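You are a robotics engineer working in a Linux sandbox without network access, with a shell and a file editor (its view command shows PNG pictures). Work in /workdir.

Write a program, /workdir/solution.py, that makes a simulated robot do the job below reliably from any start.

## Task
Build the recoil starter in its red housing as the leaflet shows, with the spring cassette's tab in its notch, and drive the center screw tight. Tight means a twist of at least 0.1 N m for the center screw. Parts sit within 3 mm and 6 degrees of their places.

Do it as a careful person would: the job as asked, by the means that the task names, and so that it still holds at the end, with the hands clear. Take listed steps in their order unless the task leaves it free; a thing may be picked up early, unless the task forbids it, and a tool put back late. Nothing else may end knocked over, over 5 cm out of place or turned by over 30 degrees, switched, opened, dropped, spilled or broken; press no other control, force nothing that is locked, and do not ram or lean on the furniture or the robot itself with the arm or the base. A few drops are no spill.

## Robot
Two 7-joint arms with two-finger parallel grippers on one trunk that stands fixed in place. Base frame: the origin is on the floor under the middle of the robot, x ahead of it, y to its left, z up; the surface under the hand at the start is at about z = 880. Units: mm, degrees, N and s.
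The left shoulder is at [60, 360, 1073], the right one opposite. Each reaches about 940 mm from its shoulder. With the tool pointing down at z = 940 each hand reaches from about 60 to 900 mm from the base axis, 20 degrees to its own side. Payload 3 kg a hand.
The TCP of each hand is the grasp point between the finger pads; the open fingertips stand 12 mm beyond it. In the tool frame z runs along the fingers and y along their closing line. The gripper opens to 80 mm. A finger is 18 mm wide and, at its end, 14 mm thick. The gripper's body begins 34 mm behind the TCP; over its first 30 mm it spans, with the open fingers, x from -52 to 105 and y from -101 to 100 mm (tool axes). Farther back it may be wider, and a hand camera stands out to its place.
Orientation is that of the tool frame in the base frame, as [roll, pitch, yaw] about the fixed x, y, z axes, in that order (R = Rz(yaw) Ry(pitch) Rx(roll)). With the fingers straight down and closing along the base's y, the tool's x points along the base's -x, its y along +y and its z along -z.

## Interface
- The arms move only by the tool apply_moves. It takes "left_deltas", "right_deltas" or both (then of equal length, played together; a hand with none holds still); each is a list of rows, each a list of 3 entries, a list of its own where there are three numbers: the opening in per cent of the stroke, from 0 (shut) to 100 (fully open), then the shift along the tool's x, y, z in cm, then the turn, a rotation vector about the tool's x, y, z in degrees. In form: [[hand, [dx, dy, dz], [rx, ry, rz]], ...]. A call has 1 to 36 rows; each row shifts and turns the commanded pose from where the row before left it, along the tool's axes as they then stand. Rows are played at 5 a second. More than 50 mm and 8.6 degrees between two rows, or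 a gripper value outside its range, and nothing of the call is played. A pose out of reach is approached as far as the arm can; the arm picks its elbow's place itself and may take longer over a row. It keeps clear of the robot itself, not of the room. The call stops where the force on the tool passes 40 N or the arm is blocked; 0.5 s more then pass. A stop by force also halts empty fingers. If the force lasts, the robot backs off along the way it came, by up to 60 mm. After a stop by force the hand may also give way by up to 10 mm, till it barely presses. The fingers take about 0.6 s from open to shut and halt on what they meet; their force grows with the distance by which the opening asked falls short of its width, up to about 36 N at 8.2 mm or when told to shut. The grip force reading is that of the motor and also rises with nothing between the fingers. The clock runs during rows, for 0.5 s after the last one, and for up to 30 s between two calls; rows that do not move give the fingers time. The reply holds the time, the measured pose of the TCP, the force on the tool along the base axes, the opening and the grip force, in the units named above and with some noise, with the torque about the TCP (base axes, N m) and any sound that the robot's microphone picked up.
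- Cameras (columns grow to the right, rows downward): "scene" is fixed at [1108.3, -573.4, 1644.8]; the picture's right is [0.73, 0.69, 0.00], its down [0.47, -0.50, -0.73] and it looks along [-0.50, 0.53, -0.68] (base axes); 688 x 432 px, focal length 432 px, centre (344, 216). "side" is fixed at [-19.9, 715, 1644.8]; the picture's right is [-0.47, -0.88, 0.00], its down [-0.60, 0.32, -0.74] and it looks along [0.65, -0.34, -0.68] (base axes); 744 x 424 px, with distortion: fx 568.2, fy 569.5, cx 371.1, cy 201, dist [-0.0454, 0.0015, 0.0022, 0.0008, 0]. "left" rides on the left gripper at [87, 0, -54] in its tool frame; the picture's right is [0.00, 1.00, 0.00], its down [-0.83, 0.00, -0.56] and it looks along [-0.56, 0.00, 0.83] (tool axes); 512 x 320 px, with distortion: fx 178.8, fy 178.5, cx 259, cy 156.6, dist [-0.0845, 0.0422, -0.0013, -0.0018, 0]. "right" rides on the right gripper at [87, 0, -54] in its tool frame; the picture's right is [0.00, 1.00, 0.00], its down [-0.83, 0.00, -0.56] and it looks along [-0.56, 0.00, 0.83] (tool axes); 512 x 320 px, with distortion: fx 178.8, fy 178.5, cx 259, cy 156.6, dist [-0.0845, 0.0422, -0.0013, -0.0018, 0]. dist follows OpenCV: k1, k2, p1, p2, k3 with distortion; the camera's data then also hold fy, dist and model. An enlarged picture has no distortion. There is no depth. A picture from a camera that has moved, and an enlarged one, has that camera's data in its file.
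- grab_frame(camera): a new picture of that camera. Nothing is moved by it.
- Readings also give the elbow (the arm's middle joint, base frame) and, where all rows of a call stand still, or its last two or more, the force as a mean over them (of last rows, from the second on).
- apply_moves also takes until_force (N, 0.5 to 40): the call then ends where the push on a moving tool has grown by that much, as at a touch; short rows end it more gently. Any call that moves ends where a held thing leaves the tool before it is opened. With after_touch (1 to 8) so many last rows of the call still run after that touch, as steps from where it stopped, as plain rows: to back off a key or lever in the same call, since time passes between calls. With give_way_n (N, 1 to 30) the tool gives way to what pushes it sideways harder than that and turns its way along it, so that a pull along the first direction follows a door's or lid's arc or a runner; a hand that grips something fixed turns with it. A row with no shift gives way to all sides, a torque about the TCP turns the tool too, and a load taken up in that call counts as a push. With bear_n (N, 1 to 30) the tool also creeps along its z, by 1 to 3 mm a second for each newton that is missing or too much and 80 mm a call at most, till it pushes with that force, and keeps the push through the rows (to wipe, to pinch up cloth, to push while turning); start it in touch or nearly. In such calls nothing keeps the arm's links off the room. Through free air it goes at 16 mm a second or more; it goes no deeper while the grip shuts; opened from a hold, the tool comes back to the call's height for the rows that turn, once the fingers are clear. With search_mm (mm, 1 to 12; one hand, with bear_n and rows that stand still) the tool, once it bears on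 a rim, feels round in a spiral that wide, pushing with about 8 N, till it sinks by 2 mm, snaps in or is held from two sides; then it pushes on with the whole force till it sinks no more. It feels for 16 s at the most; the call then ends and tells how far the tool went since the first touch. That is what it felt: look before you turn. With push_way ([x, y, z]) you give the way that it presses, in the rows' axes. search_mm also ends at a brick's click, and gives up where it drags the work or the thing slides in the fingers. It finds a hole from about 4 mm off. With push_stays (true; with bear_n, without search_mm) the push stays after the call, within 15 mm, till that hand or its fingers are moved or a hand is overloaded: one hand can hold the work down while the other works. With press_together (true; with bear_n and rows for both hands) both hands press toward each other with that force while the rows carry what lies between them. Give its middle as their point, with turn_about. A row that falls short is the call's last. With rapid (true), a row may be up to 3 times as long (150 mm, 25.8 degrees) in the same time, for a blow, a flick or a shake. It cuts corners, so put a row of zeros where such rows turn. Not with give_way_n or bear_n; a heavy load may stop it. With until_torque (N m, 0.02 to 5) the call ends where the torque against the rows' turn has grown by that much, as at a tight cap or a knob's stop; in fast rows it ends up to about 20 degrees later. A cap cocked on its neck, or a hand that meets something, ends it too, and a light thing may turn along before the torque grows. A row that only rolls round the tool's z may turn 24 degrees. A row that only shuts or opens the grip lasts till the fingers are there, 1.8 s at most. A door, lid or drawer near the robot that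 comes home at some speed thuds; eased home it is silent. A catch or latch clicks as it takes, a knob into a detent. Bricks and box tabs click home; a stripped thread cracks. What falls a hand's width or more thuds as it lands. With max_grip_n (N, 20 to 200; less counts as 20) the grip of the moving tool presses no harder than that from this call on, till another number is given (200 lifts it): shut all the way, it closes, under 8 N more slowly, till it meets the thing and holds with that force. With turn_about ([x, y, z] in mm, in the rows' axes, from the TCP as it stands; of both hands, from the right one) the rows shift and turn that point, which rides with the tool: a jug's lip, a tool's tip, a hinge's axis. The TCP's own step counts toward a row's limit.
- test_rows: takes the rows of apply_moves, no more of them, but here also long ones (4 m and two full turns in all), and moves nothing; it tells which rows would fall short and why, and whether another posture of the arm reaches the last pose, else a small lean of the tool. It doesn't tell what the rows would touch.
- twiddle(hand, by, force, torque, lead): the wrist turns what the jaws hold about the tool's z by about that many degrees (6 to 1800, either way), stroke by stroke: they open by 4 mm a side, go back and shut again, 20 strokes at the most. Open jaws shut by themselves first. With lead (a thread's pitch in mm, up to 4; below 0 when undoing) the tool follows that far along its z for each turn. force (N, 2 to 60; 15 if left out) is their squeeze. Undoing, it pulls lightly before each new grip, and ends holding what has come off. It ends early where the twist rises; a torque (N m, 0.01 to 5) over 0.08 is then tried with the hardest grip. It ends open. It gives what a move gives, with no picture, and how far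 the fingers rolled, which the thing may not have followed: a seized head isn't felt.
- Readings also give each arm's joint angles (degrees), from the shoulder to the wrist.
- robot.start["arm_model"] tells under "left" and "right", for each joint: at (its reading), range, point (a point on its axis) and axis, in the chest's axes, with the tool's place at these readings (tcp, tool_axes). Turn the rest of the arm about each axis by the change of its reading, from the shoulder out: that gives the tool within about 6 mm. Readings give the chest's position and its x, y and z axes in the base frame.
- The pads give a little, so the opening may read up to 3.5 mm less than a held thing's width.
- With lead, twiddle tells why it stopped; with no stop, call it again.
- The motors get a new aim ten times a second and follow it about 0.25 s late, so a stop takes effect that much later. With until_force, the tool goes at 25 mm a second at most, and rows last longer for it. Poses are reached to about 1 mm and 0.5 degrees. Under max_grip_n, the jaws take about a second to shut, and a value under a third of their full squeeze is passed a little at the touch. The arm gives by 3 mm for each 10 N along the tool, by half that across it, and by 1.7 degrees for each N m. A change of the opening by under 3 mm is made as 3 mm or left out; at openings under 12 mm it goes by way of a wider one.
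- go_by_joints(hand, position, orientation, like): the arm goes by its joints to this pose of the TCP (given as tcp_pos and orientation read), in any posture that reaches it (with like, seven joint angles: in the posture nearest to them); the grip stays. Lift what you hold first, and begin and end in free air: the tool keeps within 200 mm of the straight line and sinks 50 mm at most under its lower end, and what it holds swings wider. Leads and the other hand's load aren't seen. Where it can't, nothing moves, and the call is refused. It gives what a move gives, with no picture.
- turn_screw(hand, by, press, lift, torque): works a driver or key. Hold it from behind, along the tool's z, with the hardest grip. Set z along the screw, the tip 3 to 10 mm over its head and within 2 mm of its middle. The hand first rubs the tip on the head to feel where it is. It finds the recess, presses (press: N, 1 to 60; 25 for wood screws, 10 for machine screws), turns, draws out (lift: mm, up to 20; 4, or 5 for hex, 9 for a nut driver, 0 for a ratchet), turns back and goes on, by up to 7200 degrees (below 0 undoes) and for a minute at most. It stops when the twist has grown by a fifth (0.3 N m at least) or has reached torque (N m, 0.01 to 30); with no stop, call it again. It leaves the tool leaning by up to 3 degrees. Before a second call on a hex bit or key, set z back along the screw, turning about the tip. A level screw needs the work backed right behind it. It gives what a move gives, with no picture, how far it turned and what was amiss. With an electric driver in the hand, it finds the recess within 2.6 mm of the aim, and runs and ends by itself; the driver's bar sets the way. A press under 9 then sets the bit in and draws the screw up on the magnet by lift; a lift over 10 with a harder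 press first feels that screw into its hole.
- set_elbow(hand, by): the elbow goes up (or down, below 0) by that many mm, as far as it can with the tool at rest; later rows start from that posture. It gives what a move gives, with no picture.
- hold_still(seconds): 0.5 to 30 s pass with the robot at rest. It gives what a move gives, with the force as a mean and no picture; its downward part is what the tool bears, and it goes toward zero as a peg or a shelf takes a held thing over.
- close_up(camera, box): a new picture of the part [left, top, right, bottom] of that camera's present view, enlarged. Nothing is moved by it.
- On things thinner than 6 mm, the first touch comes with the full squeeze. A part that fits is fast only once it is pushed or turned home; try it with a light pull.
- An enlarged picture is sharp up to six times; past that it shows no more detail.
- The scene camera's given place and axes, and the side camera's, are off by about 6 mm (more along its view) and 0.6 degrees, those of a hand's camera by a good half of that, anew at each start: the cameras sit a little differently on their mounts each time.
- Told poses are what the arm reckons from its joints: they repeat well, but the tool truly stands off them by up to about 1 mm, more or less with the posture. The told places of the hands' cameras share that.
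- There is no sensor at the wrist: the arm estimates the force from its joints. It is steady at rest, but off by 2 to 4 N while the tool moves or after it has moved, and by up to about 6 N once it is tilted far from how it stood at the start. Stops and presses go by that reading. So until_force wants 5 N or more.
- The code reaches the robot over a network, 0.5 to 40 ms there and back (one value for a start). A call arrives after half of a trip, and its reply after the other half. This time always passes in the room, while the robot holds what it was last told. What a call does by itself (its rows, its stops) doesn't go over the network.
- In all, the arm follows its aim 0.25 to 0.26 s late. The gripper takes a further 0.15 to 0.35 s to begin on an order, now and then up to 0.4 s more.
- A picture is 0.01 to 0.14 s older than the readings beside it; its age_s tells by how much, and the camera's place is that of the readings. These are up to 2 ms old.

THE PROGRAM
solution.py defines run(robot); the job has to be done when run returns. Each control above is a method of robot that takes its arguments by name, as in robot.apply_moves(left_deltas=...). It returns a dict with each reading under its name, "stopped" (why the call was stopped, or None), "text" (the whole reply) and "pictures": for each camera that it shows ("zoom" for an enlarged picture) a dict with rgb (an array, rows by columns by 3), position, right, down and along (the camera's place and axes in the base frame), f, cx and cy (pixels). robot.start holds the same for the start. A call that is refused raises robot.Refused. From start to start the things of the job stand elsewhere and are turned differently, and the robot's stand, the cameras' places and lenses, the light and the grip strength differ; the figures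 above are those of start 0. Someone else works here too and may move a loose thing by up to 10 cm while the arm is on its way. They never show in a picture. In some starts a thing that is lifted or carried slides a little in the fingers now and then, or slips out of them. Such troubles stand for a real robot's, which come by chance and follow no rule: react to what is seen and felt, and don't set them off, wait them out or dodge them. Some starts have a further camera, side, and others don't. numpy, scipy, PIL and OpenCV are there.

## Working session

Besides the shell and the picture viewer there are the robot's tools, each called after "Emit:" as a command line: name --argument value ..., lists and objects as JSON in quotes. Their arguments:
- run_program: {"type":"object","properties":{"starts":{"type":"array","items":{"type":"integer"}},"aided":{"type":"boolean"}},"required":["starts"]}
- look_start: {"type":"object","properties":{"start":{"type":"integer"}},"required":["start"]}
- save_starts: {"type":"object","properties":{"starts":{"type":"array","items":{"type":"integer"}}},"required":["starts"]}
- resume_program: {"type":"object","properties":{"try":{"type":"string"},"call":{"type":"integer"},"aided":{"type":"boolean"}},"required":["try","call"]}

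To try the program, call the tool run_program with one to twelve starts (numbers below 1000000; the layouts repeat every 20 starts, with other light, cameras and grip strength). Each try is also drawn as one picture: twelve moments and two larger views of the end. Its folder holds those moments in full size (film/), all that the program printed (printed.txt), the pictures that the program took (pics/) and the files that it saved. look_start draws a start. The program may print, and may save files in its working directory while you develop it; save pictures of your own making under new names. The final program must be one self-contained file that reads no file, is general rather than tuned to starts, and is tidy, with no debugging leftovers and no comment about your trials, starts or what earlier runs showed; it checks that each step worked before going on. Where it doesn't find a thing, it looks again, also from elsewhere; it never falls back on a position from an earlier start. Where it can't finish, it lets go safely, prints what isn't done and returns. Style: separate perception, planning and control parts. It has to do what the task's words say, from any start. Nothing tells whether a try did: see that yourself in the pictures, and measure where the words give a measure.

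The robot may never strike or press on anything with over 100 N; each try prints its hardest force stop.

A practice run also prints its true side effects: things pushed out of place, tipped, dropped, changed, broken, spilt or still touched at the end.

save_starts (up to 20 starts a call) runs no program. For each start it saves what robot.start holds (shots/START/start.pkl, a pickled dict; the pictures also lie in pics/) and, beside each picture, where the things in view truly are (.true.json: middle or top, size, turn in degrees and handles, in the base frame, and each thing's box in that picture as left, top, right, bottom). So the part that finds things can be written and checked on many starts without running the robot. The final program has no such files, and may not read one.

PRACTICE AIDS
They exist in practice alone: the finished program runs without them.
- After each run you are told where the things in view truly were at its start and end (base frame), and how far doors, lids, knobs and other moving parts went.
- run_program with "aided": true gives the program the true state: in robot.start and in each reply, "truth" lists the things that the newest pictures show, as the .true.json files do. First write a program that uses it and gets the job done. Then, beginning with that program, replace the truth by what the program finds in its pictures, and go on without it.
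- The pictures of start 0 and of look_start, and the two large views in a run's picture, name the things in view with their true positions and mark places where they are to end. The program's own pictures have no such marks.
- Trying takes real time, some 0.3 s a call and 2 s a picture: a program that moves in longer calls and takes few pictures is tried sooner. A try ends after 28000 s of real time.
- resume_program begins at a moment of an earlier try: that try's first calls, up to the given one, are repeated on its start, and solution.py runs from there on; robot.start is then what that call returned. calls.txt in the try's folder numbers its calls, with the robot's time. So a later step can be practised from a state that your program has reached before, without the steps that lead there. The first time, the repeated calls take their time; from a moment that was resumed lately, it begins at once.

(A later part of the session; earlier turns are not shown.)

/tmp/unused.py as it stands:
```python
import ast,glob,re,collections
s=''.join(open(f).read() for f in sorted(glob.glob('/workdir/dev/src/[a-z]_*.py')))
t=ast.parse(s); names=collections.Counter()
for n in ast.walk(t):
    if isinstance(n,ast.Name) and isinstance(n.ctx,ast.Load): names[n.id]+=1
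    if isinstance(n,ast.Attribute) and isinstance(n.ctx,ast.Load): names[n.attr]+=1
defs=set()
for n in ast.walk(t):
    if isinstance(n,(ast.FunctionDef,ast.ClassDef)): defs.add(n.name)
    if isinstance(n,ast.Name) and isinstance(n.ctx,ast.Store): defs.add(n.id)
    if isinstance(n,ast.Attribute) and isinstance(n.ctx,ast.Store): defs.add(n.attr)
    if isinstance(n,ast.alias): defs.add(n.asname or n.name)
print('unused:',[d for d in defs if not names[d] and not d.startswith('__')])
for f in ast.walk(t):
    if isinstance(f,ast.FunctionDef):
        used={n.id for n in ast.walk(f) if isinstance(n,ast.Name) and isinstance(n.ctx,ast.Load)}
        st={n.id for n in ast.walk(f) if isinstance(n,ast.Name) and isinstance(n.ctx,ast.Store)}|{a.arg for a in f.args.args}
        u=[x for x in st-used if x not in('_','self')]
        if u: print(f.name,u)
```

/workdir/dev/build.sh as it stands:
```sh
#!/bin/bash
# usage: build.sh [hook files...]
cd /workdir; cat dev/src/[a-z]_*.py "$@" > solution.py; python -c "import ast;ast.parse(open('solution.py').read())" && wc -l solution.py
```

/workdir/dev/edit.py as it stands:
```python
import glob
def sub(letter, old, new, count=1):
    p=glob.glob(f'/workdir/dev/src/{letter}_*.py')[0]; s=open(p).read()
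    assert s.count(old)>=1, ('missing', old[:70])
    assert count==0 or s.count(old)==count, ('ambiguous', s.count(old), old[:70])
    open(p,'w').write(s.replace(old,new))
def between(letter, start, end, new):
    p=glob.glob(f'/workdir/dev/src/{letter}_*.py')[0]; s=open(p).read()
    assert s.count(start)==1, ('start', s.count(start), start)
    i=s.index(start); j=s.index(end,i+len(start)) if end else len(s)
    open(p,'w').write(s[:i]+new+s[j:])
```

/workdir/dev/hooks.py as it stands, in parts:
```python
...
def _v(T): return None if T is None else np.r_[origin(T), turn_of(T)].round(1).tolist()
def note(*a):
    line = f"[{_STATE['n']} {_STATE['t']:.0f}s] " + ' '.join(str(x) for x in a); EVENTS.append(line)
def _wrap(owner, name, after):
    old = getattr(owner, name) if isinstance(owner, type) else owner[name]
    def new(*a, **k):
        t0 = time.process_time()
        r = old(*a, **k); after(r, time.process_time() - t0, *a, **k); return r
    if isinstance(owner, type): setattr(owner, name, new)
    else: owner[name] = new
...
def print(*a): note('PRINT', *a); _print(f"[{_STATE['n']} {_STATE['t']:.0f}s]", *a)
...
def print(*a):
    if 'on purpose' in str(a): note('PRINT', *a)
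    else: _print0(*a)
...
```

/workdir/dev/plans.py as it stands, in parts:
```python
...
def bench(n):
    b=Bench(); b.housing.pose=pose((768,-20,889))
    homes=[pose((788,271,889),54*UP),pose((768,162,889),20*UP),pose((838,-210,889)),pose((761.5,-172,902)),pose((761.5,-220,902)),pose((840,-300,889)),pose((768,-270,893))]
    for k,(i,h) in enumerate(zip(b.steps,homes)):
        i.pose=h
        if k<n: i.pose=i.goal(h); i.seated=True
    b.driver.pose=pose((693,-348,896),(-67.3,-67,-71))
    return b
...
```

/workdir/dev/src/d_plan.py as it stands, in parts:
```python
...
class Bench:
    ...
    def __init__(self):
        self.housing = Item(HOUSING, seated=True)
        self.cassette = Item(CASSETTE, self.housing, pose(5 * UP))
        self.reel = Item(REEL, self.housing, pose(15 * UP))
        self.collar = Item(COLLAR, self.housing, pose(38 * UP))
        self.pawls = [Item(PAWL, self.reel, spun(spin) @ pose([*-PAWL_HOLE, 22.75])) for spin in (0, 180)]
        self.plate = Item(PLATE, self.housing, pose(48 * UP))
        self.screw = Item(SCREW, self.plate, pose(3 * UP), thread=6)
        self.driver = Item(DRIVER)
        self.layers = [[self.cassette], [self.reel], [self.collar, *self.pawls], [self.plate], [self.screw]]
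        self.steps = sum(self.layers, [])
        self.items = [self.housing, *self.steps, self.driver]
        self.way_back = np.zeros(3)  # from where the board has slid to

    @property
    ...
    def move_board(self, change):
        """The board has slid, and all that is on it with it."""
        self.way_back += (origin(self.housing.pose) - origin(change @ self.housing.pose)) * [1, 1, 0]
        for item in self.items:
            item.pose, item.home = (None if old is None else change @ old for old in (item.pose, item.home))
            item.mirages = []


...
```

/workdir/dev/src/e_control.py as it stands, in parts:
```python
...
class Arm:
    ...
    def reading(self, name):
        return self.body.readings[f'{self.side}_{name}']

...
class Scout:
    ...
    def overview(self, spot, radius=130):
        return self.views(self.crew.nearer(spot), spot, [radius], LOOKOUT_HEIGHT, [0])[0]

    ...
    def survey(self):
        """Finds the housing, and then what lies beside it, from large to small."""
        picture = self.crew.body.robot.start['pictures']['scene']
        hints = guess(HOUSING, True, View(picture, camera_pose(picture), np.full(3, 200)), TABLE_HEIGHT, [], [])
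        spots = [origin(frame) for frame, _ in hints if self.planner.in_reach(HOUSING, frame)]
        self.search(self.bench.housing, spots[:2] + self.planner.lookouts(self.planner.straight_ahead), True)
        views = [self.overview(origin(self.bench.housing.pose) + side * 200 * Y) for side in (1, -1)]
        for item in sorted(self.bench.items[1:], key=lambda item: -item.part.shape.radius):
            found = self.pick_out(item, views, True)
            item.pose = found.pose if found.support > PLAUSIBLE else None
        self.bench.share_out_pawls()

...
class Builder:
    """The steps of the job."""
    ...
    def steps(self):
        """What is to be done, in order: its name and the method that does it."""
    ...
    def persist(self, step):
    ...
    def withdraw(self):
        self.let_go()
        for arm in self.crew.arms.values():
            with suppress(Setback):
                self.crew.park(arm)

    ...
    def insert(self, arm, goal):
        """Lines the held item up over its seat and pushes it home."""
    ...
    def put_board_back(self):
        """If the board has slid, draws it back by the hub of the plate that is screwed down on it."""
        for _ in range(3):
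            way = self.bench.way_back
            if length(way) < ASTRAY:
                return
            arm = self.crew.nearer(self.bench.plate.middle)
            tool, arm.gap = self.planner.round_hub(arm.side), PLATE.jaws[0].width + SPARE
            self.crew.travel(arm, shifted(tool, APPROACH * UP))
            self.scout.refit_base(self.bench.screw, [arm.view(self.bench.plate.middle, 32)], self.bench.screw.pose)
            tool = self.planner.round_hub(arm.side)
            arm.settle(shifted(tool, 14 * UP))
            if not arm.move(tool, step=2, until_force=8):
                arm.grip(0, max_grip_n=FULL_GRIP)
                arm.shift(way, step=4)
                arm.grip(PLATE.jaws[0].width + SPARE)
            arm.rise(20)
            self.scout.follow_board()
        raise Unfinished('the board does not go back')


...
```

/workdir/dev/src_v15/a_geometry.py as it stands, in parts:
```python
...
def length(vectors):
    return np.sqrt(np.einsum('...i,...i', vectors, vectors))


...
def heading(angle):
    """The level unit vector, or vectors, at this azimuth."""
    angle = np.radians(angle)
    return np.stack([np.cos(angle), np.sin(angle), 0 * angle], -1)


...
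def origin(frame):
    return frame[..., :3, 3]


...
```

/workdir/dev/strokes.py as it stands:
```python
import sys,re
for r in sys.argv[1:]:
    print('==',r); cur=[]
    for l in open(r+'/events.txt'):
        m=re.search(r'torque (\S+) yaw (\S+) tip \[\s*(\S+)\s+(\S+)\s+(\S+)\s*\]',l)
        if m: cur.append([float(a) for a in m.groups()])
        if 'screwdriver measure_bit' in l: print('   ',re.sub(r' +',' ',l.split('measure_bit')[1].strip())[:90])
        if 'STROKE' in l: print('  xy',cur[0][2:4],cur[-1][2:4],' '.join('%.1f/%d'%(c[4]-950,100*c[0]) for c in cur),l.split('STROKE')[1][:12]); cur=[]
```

```bash
cd /workdir; cat > /tmp/ed.py <<'EOF'
import sys; sys.path.insert(0,'/workdir/dev')
from edit import *
sub('d', '''        self.way_back = np.zeros(3)  # from where the board has slid to
''', '''        self.place = None  # where the housing was first seen
''')
sub('d', '''        self.way_back += (origin(self.housing.pose) - origin(change @ self.housing.pose)) * [1, 1, 0]
''', '')
sub('e', '''            way = self.bench.way_back
''', '''            way = (self.bench.place - origin(self.bench.housing.pose)) * [1, 1, 0]
''')
sub('e', '''        views = [self.overview(origin(self.bench.housing.pose) + side * 200 * Y) for side in (1, -1)]
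''', '''        self.bench.place = origin(self.bench.housing.pose).copy()
        views = [self.overview(self.bench.place + side * 200 * Y) for side in (1, -1)]
''')
EOF
python /tmp/ed.py
cat > dev/pull.py <<'EOF'


def _run(robot):
    b = Builder(robot)
    rng = np.random.default_rng(int(robot.start['pictures']['scene']['rgb'].sum()) % 100000)
    try:
        for name, step in b.steps():
            b.persist(step)
            note('DONE', name)
        place = b.bench.place
        way = heading(rng.choice([90, 270, 180, 135, 225])) * rng.uniform(45, 70)
        for target in (place + way, place):
            b.bench.place = target
            print('pull to', target, 'from', origin(b.bench.housing.pose))
            b.persist(b.put_board_back)
            print('now at', _v(b.bench.housing.pose))
        print('built')
    except Unfinished as e:
        print('STOPPED', e)
    finally:
        b.withdraw()
_wrap(Arm, 'shift', lambda r, dt, arm, offset, **k: length(np.asarray(offset)[:2]) > 24 and note('PULLED', offset, r, arm.reading('force'), arm.reading('moment'), arm.opening))
EOF
dev/build.sh dev/hooks.py dev/pull.py
```

```text
2635 solution.py
```

Emit:
run_program --starts '[181,3,7,12]' --aided true

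```text
start 181: the program ran to its end; ended at 950 s after 598 calls; force stops 0; side effects: none; picture: runs/071_start181/film.png
truly, at the start (base frame, mm): spring cassette middle [785.0, 268.0, 894.0], turned -35.0 degrees; rope reel middle [768.0, 162.0, 902.0], turned -70.0 degrees; starter pawl middle [772.0, -172.0, 902.0], turned -90.0 degrees; starter pawl middle [772.0, -220.0, 902.0], turned -90.0 degrees; friction collar middle [838.0, -210.0, 894.0], turned -90.0 degrees; friction plate middle [840.0, -300.0, 894.0], turned -90.0 degrees; center screw middle [768.0, -270.0, 902.0], turned -90.0 degrees; cross screwdriver middle [694.0, -248.0, 904.0], turned -90.0 degrees; starter housing middle [777.0, -1.0, 915.0], turned -90.0 degrees; starter job board middle [768.0, -20.0, 903.0], turned -90.0 degrees; tire inflator pressure dial middle [922.0, 5.0, 940.0], turned to 0.0 degrees (shut 0.0, open 120.0); tire inflator start button middle [929.0, -50.0, 928.0], slid to -0.0 (shut 0.0, open 4.0); maple block middle [770.0, -590.0, 915.0], turned 100.0 degrees
truly, at the end (base frame, mm): spring cassette middle [761.0, -22.0, 899.0], turned -88.0 degrees; rope reel middle [765.0, -22.0, 917.0], turned -89.0 degrees; starter pawl middle [762.0, -3.0, 927.0], turned 92.0 degrees; starter pawl middle [768.0, -40.0, 927.0], turned -88.0 degrees; friction collar middle [765.0, -21.0, 932.0], turned -118.0 degrees; friction plate middle [765.0, -21.0, 943.0], turned -88.0 degrees; center screw middle [765.0, -22.0, 943.0], turned -149.0 degrees; cross screwdriver middle [697.0, -251.0, 904.0], turned -89.0 degrees; starter leaflet middle [717.0, 588.0, 1013.0], turned -71.0 degrees; maple block middle [770.0, -590.0, 915.0], turned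 100.0 degrees; starter job board middle [765.0, -22.0, 903.0], turned -88.0 degrees; starter housing middle [774.0, -2.0, 915.0], turned -88.0 degrees
truly, parts that move: tire inflator pressure dial turns from 0 (shut) to 120 (open) degrees: 0 at the start, 0 to 0 on the way, 0 at the end; tire inflator start button slides from 0 (shut) to 4 (open) mm: -0 at the start, -0 to -0 on the way, -0 at the end; measuring drawer slides from 0 (shut) to 352 (open) mm: 0 at the start, 0 to 0 on the way, 0 at the end; spanners drawer slides from 0 (shut) to 352 (open) mm: 0 at the start, 0 to 0 on the way, 0 at the end; locks drawer slides from 0 (shut) to 352 (open) mm: 0 at the start, 0 to 0 on the way, 0 at the end
[116 168s] Trying again: the rope reel slipped out of the fingers.
[559 896s] pull to [735.1 -52.6 889.5] from [766.9 -19.6 888.9]
[577 921s] now at [735.8, -48.5, 888.8, -0.1, 0.0, 1.9]
[577 921s] pull to [767.8 -19.9 889.5] from [735.8 -48.5 888.8]
[597 946s] now at [765.4, -21.9, 888.7, -0.1, 0.1, 1.7]
[597 946s] built

start 3: the program ran to its end; ended at 835 s after 506 calls; force stops 0; side effects: none; picture: runs/071_start3/film.png
truly, at the start (base frame, mm): spring cassette middle [785.0, 268.0, 894.0], turned -35.0 degrees; rope reel middle [768.0, 162.0, 902.0], turned -70.0 degrees; starter pawl middle [772.0, -172.0, 902.0], turned -90.0 degrees; starter pawl middle [772.0, -220.0, 902.0], turned -90.0 degrees; friction collar middle [838.0, -210.0, 894.0], turned -90.0 degrees; friction plate middle [840.0, -300.0, 894.0], turned -90.0 degrees; cross screwdriver middle [694.0, -248.0, 904.0], turned -90.0 degrees; starter housing middle [777.0, -1.0, 915.0], turned -90.0 degrees; starter job board middle [768.0, -20.0, 903.0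], turned -90.0 degrees; tire inflator pressure dial middle [922.0, 5.0, 940.0], turned to 0.0 degrees (shut 0.0, open 120.0)
truly, at the end (base frame, mm): spring cassette middle [761.0, -25.0, 899.0], turned -88.0 degrees; rope reel middle [766.0, -25.0, 917.0], turned -89.0 degrees; starter pawl middle [763.0, -6.0, 927.0], turned 92.0 degrees; starter pawl middle [768.0, -43.0, 927.0], turned -86.0 degrees; friction plate middle [766.0, -25.0, 943.0], turned -89.0 degrees; center screw middle [766.0, -25.0, 943.0], turned -159.0 degrees; cross screwdriver middle [700.0, -255.0, 904.0], turned -88.0 degrees; starter leaflet middle [636.0, 622.0, 1013.0], turned -59.0 degrees; maple block middle [770.0, -590.0, 915.0], turned 100.0 degrees; starter job board middle [765.0, -25.0, 903.0], turned -87.0 degrees; starter housing middle [774.0, -5.0, 915.0], turned -87.0 degrees
truly, parts that move: tire inflator pressure dial turns from 0 (shut) to 120 (open) degrees: 0 at the start, 0 to 0 on the way, 0 at the end; measuring drawer slides from 0 (shut) to 352 (open) mm: 0 at the start, 0 to 0 on the way, 0 at the end; spanners drawer slides from 0 (shut) to 352 (open) mm: 0 at the start, 0 to 0 on the way, 0 at the end; tire inflator start button slides from 0 (shut) to 4 (open) mm: -0 at the start, -0 to -0 on the way, -0 at the end; locks drawer slides from 0 (shut) to 352 (open) mm: 0 at the start, 0 to 0 on the way, 0 at the end; bronze bushing slides from 0 (shut) to 17 (open) mm: 0 at the start, 0 to 0 on the way, 0 at the end
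[145 217s] Trying again: the friction collar slipped out of the fingers.
[472 787s] pull to [732.1 -55.2 888.7] from [768.1 -19.2 888.8]
[488 811s] now at [732.1, -48.6, 889.2, -0.2, 0.2, 2.0]
[488 811s] pull to [768.  -19.4 888.7] from [732.1 -48.6 889.2]
[505 832s] now at [765.0, -21.7, 890.5, -0.2, 0.2, 2.7]
[505 832s] built

start 7: the program ran to its end; ended at 1027 s after 645 calls; force stops 0; side effects: none; picture: runs/071_start7/film.png
truly, at the start (base frame, mm): spring cassette middle [785.0, 268.0, 894.0], turned -35.0 degrees; rope reel middle [768.0, 162.0, 902.0], turned -70.0 degrees; starter pawl middle [772.0, -172.0, 902.0], turned -90.0 degrees; starter pawl middle [772.0, -220.0, 902.0], turned -90.0 degrees; friction collar middle [838.0, -210.0, 894.0], turned -90.0 degrees; friction plate middle [840.0, -300.0, 894.0], turned -90.0 degrees; center screw middle [768.0, -270.0, 902.0], turned -90.0 degrees; cross screwdriver middle [694.0, -248.0, 904.0], turned -90.0 degrees; starter housing middle [777.0, -1.0, 915.0], turned -90.0 degrees; starter job board middle [768.0, -20.0, 903.0], turned -90.0 degrees; tire inflator air chuck middle [990.0, -130.0, 1022.0], turned -90.0 degrees; maple block middle [770.0, -590.0, 915.0], turned 100.0 degrees; tire inflator hose middle [991.0, -254.0, 942.0]
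truly, at the end (base frame, mm): spring cassette middle [761.0, -20.0, 899.0], turned -87.0 degrees; rope reel middle [765.0, -19.0, 917.0], turned -87.0 degrees; starter pawl middle [762.0, 0.0, 927.0], turned 94.0 degrees; starter pawl middle [768.0, -38.0, 927.0], turned -87.0 degrees; friction collar middle [765.0, -19.0, 932.0], turned -132.0 degrees; friction plate middle [765.0, -19.0, 943.0], turned -87.0 degrees; center screw middle [765.0, -19.0, 943.0], turned -165.0 degrees; cross screwdriver middle [704.0, -250.0, 904.0], turned -88.0 degrees; starter leaflet middle [713.0, 595.0, 1013.0], turned -70.0 degrees; maple block middle [770.0, -590.0, 915.0], turned 100.0 degrees; starter job board middle [765.0, -19.0, 903.0], turned -87.0 degrees; starter housing middle [773.0, 0.0, 915.0], turned -87.0 degrees
truly, parts that move: measuring drawer slides from 0 (shut) to 352 (open) mm: 0 at the start, 0 to 0 on the way, 0 at the end; tire inflator pressure dial turns from 0 (shut) to 120 (open) degrees: 0 at the start, 0 to 0 on the way, 0 at the end; tire inflator start button slides from 0 (shut) to 4 (open) mm: -0 at the start, -0 to -0 on the way, -0 at the end; locks drawer slides from 0 (shut) to 352 (open) mm: 0 at the start, 0 to 0 on the way, 0 at the end
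[243 348s] Trying again: the pawl slipped out of the fingers.
[368 516s] Trying again: the friction plate slipped out of the fingers.
[604 972s] pull to [722.4 -19.4 889.3] from [767.7 -19.5 889.6]
[625 999s] now at [726.9, -21.5, 889.7, -0.1, -0.2, 3.0]
[625 999s] pull to [767.8 -19.4 889.3] from [726.9 -21.5 889.7]
[644 1022s] now at [765.5, -18.6, 889.4, -0.1, -0.1, 3.1]
[644 1022s] built

start 12: the program ran to its end; ended at 827 s after 515 calls; force stops 0; side effects: none; picture: runs/071_start12/film.png
truly, at the start (base frame, mm): spring cassette middle [785.0, 268.0, 894.0], turned -35.0 degrees; rope reel middle [768.0, 162.0, 902.0], turned -70.0 degrees; starter pawl middle [772.0, -172.0, 902.0], turned -90.0 degrees; starter pawl middle [772.0, -220.0, 902.0], turned -90.0 degrees; friction collar middle [838.0, -210.0, 894.0], turned -90.0 degrees; friction plate middle [840.0, -300.0, 894.0], turned -90.0 degrees; cross screwdriver middle [694.0, -248.0, 904.0], turned -90.0 degrees; starter housing middle [777.0, -1.0, 915.0], turned -90.0 degrees; starter job board middle [768.0, -20.0, 903.0], turned -90.0 degrees; maple block middle [770.0, -590.0, 915.0], turned 100.0 degrees
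truly, at the end (base frame, mm): spring cassette middle [760.0, -20.0, 899.0], turned -89.0 degrees; rope reel middle [764.0, -20.0, 917.0], turned -89.0 degrees; starter pawl middle [761.0, -1.0, 927.0], turned 92.0 degrees; starter pawl middle [766.0, -39.0, 927.0], turned -89.0 degrees; friction collar middle [764.0, -20.0, 932.0], turned -118.0 degrees; friction plate middle [764.0, -20.0, 943.0], turned -85.0 degrees; center screw middle [764.0, -20.0, 943.0], turned -151.0 degrees; cross screwdriver middle [697.0, -251.0, 904.0], turned -88.0 degrees; starter leaflet middle [698.0, 594.0, 1013.0], turned -66.0 degrees; maple block middle [770.0, -590.0, 915.0], turned 100.0 degrees; starter job board middle [764.0, -20.0, 903.0], turned -88.0 degrees; starter housing middle [772.0, -1.0, 915.0], turned -88.0 degrees
truly, parts that move: measuring drawer slides from 0 (shut) to 352 (open) mm: 0 at the start, 0 to 0 on the way, 0 at the end; spanners drawer slides from 0 (shut) to 352 (open) mm: 0 at the start, 0 to 0 on the way, 0 at the end; tire inflator pressure dial turns from 0 (shut) to 120 (open) degrees: 0 at the start, 0 to 0 on the way, 0 at the end; tire inflator start button slides from 0 (shut) to 4 (open) mm: -0 at the start, -0 to -0 on the way, -0 at the end; locks drawer slides from 0 (shut) to 352 (open) mm: 0 at the start, 0 to 0 on the way, 0 at the end; bronze bushing slides from 0 (shut) to 17 (open) mm: 0 at the start, 0 to 0 on the way, 0 at the end
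[249 345s] Trying again: the friction plate is no longer where it was.
[472 769s] pull to [710.  -21.5 888.2] from [768.7 -23.1 888.7]
[493 798s] now at [714.3, -23.2, 888.1, 0.0, -0.1, 0.9]
[493 798s] pull to [768.7 -21.5 888.2] from [714.3 -23.2 888.1]
[514 823s] now at [764.9, -21.6, 888.4, 0.0, -0.2, 1.4]
[514 823s] built
```

```bash
cd /workdir; grep -h "PULLED" runs/071_*/events.txt | cut -c1-200; python dev/strokes.py runs/071_* | cut -c1-200 | head -30
```

```text
[484 787s] PULLED [-58.8   1.6  -0. ] None [9.2, 0.8, -1.4] [-0.04, 0.09, 0.05] 23.9
[505 813s] PULLED [54.3  1.7  0. ] None [-12.2, -0.2, -0.7] [-0.05, -0.05, 0.01] 23.9
[569 912s] PULLED [-31.8 -33.    0. ] None [6.4, 2.8, -0.4] [0.65, 0.32, -0.32] 23.9
[588 935s] PULLED [32.  28.6  0. ] None [-7.7, -8.8, 1.2] [0.37, -0.31, -0.32] 23.9
[480 801s] PULLED [-36. -36.  -0.] None [4.6, 6.0, 0.2] [0.22, 0.14, -0.34] 23.9
[496 822s] PULLED [35.9 29.2 -0. ] None [-7.6, -6.6, 2.6] [0.08, -0.01, -0.04] 23.8
[616 990s] PULLED [-45.3   0.   -0. ] None [10.5, 2.7, 2.0] [-0.12, 0.07, -0.06] 23.8
[636 1013s] PULLED [40.9  2.1 -0. ] None [-9.0, 1.7, 0.4] [-0.21, -0.18, -0.07] 23.8
== runs/071_start12
    sup 0.80 [767.7, -22.4, 968.7, 0.4, -0.2, -91.6] d [-1.7 1. 1.2 0.2 -0.2 0. ] 0.1s
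    sup 0.81 [768.8, -21.8, 956.8, 0.8, -0.2, -91.6] d [ 0. 0.2 0.1 0.3 -0.6 -0. ] 0.1s
    sup 0.81 [768.6, -23.1, 956.6, 0.9, -0.1, -91.6] d [-0.5 0.4 0.2 0.3 -0.6 -0. ] 0.2s
  xy [768.3, -22.9] [769.9, -22.0] 1.2/-17 1.1/-9 0.2/-20 0.4/-14 0.2/9 0.3/11 0.3/16 0.3/16 0.1/32 0.0/22 0.2/33 0.2/34 0.5/51 0.4/61 0.2/-33  True -0.15 
== runs/071_start181
    sup 0.79 [768.4, -16.9, 965.6, 1.2, -0.3, -91.0] d [ 1.3 2.7 -1.9 0.7 -0.9 -0. ] 0.1s
    sup 0.88 [766.9, -20.7, 957.3, 0.2, -1.2, -91.3] d [ 0. -0.6 0.1 -0.6 -0.7 -0. ] 0.1s
    sup 0.86 [766.7, -19.3, 957.2, 0.3, -0.6, -91.3] d [ 0. 0.6 0.5 -0.2 -0.7 0. ] 0.1s
  xy [766.9, -18.5] [768.2, -20.3] 1.1/-18 1.1/-20 0.9/-8 0.2/4 0.3/-2 0.4/10 0.1/-2 0.1/13 0.3/28 0.4/34 0.4/36 0.6/39 0.4/53 0.7/67 0.5/-19  True -0.3 [
== runs/071_start3
    sup 0.80 [769.2, -17.0, 964.5, 0.3, 0.5, -91.2] d [ 2.3 2.1 -2.7 0.9 -0.2 -0. ] 0.1s
    sup 0.83 [767.8, -18.5, 957.5, -0.2, -0.4, -91.2] d [ 0. 0.5 0.4 -0.2 0.1 -0. ] 0.1s
  xy [767.9, -18.0] [768.1, -19.7] 2.0/19 1.7/7 1.3/-4 0.7/15 0.6/-10 0.9/22 0.6/19 0.4/42 0.4/42 0.3/48 0.4/50 0.1/69 0.3/80 0.3/96 0.6/79 0.1/99 0.2/2  True 0.04 [
== runs/071_start7
    sup 0.84 [769.3, -18.1, 966.3, 0.9, -0.8, -91.5] d [ 1. 1.1 -1.6 -0. -0.9 -0. ] 0.1s
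    sup 0.84 [767.0, -18.9, 957.6, 0.2, -0.8, -91.3] d [-0.2 0.1 0.3 -0.2 -0.6 0. ] 0.1s
  xy [767.6, -19.6] [769.3, -19.4] 1.7/-5 1.7/1 1.5/-17 1.5/-34 1.1/-45 0.6/-34 0.5/-45 0.5/-21 0.5/-26 0.6/-24 0.5/-18 0.5/4 0.6/7 0.5/8 0.5/10 0.4/14 0.3/38 0.5/-63  True -0.73 
```

View /workdir/runs/071_start7/film.png

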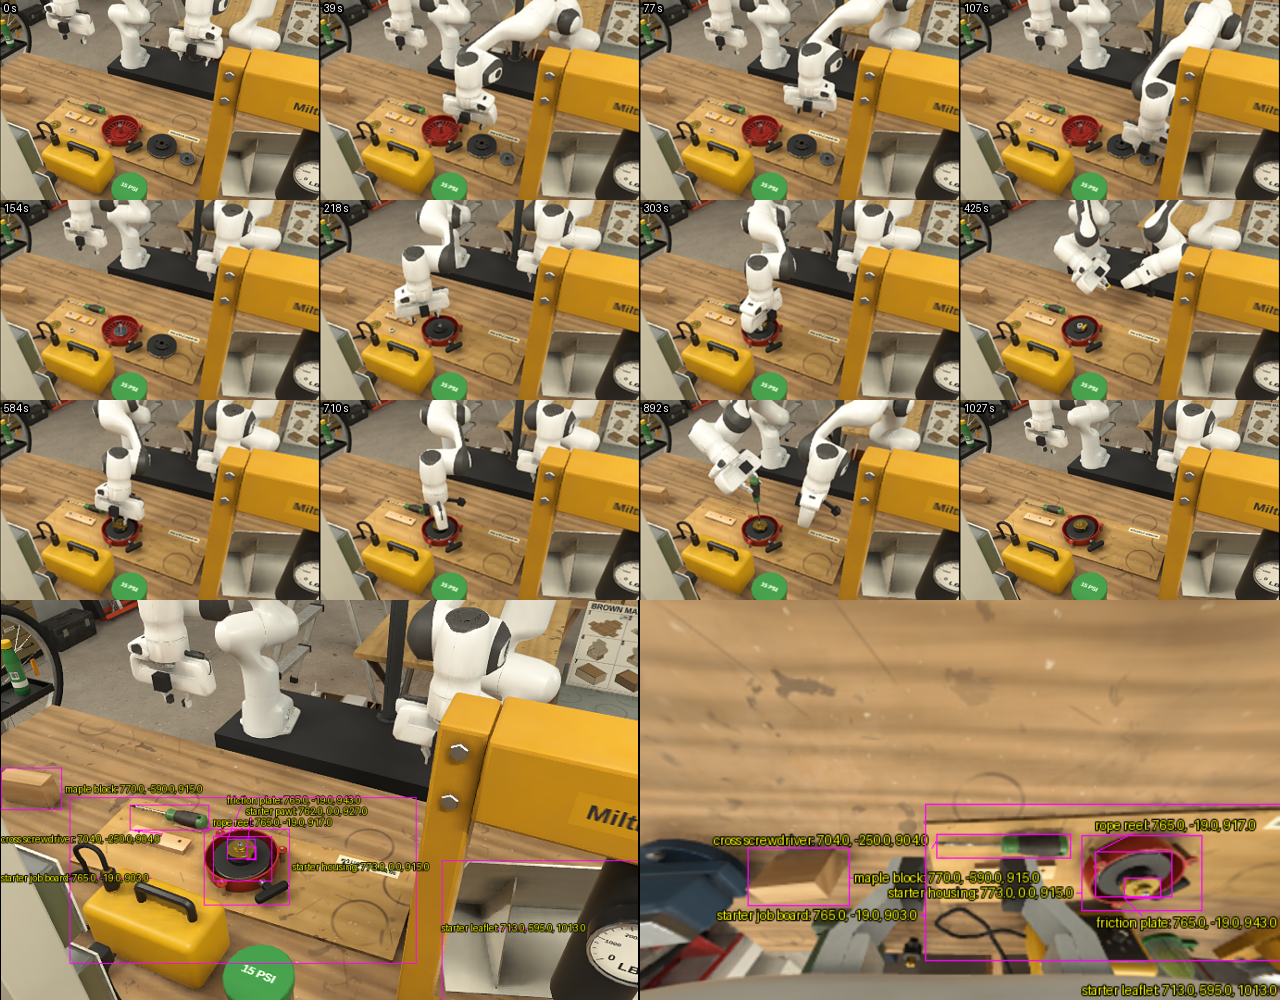

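```bash
cd /workdir; cp -r dev/src dev/src_v16; awk 'length>120' dev/src/*; python /tmp/unused.py; dev/build.sh dev/hooks.py; ls pics | head -20; ls runs | head -12
```

```text
unused: ['_']
red ['lightness', 'yellowness']
green ['lightness']
yellow ['lightness']
grey ['lightness']
mirroring ['lightness']
steel ['lightness']
inset ['xy']
2613 solution.py
a.png
b.png
m0.png
m1.png
002_start2
003_start0
004_start0
005_start0
006_start0
007_start0
008_start0
009_start0
010_start0
011_start0
012_start0
013_start1
```

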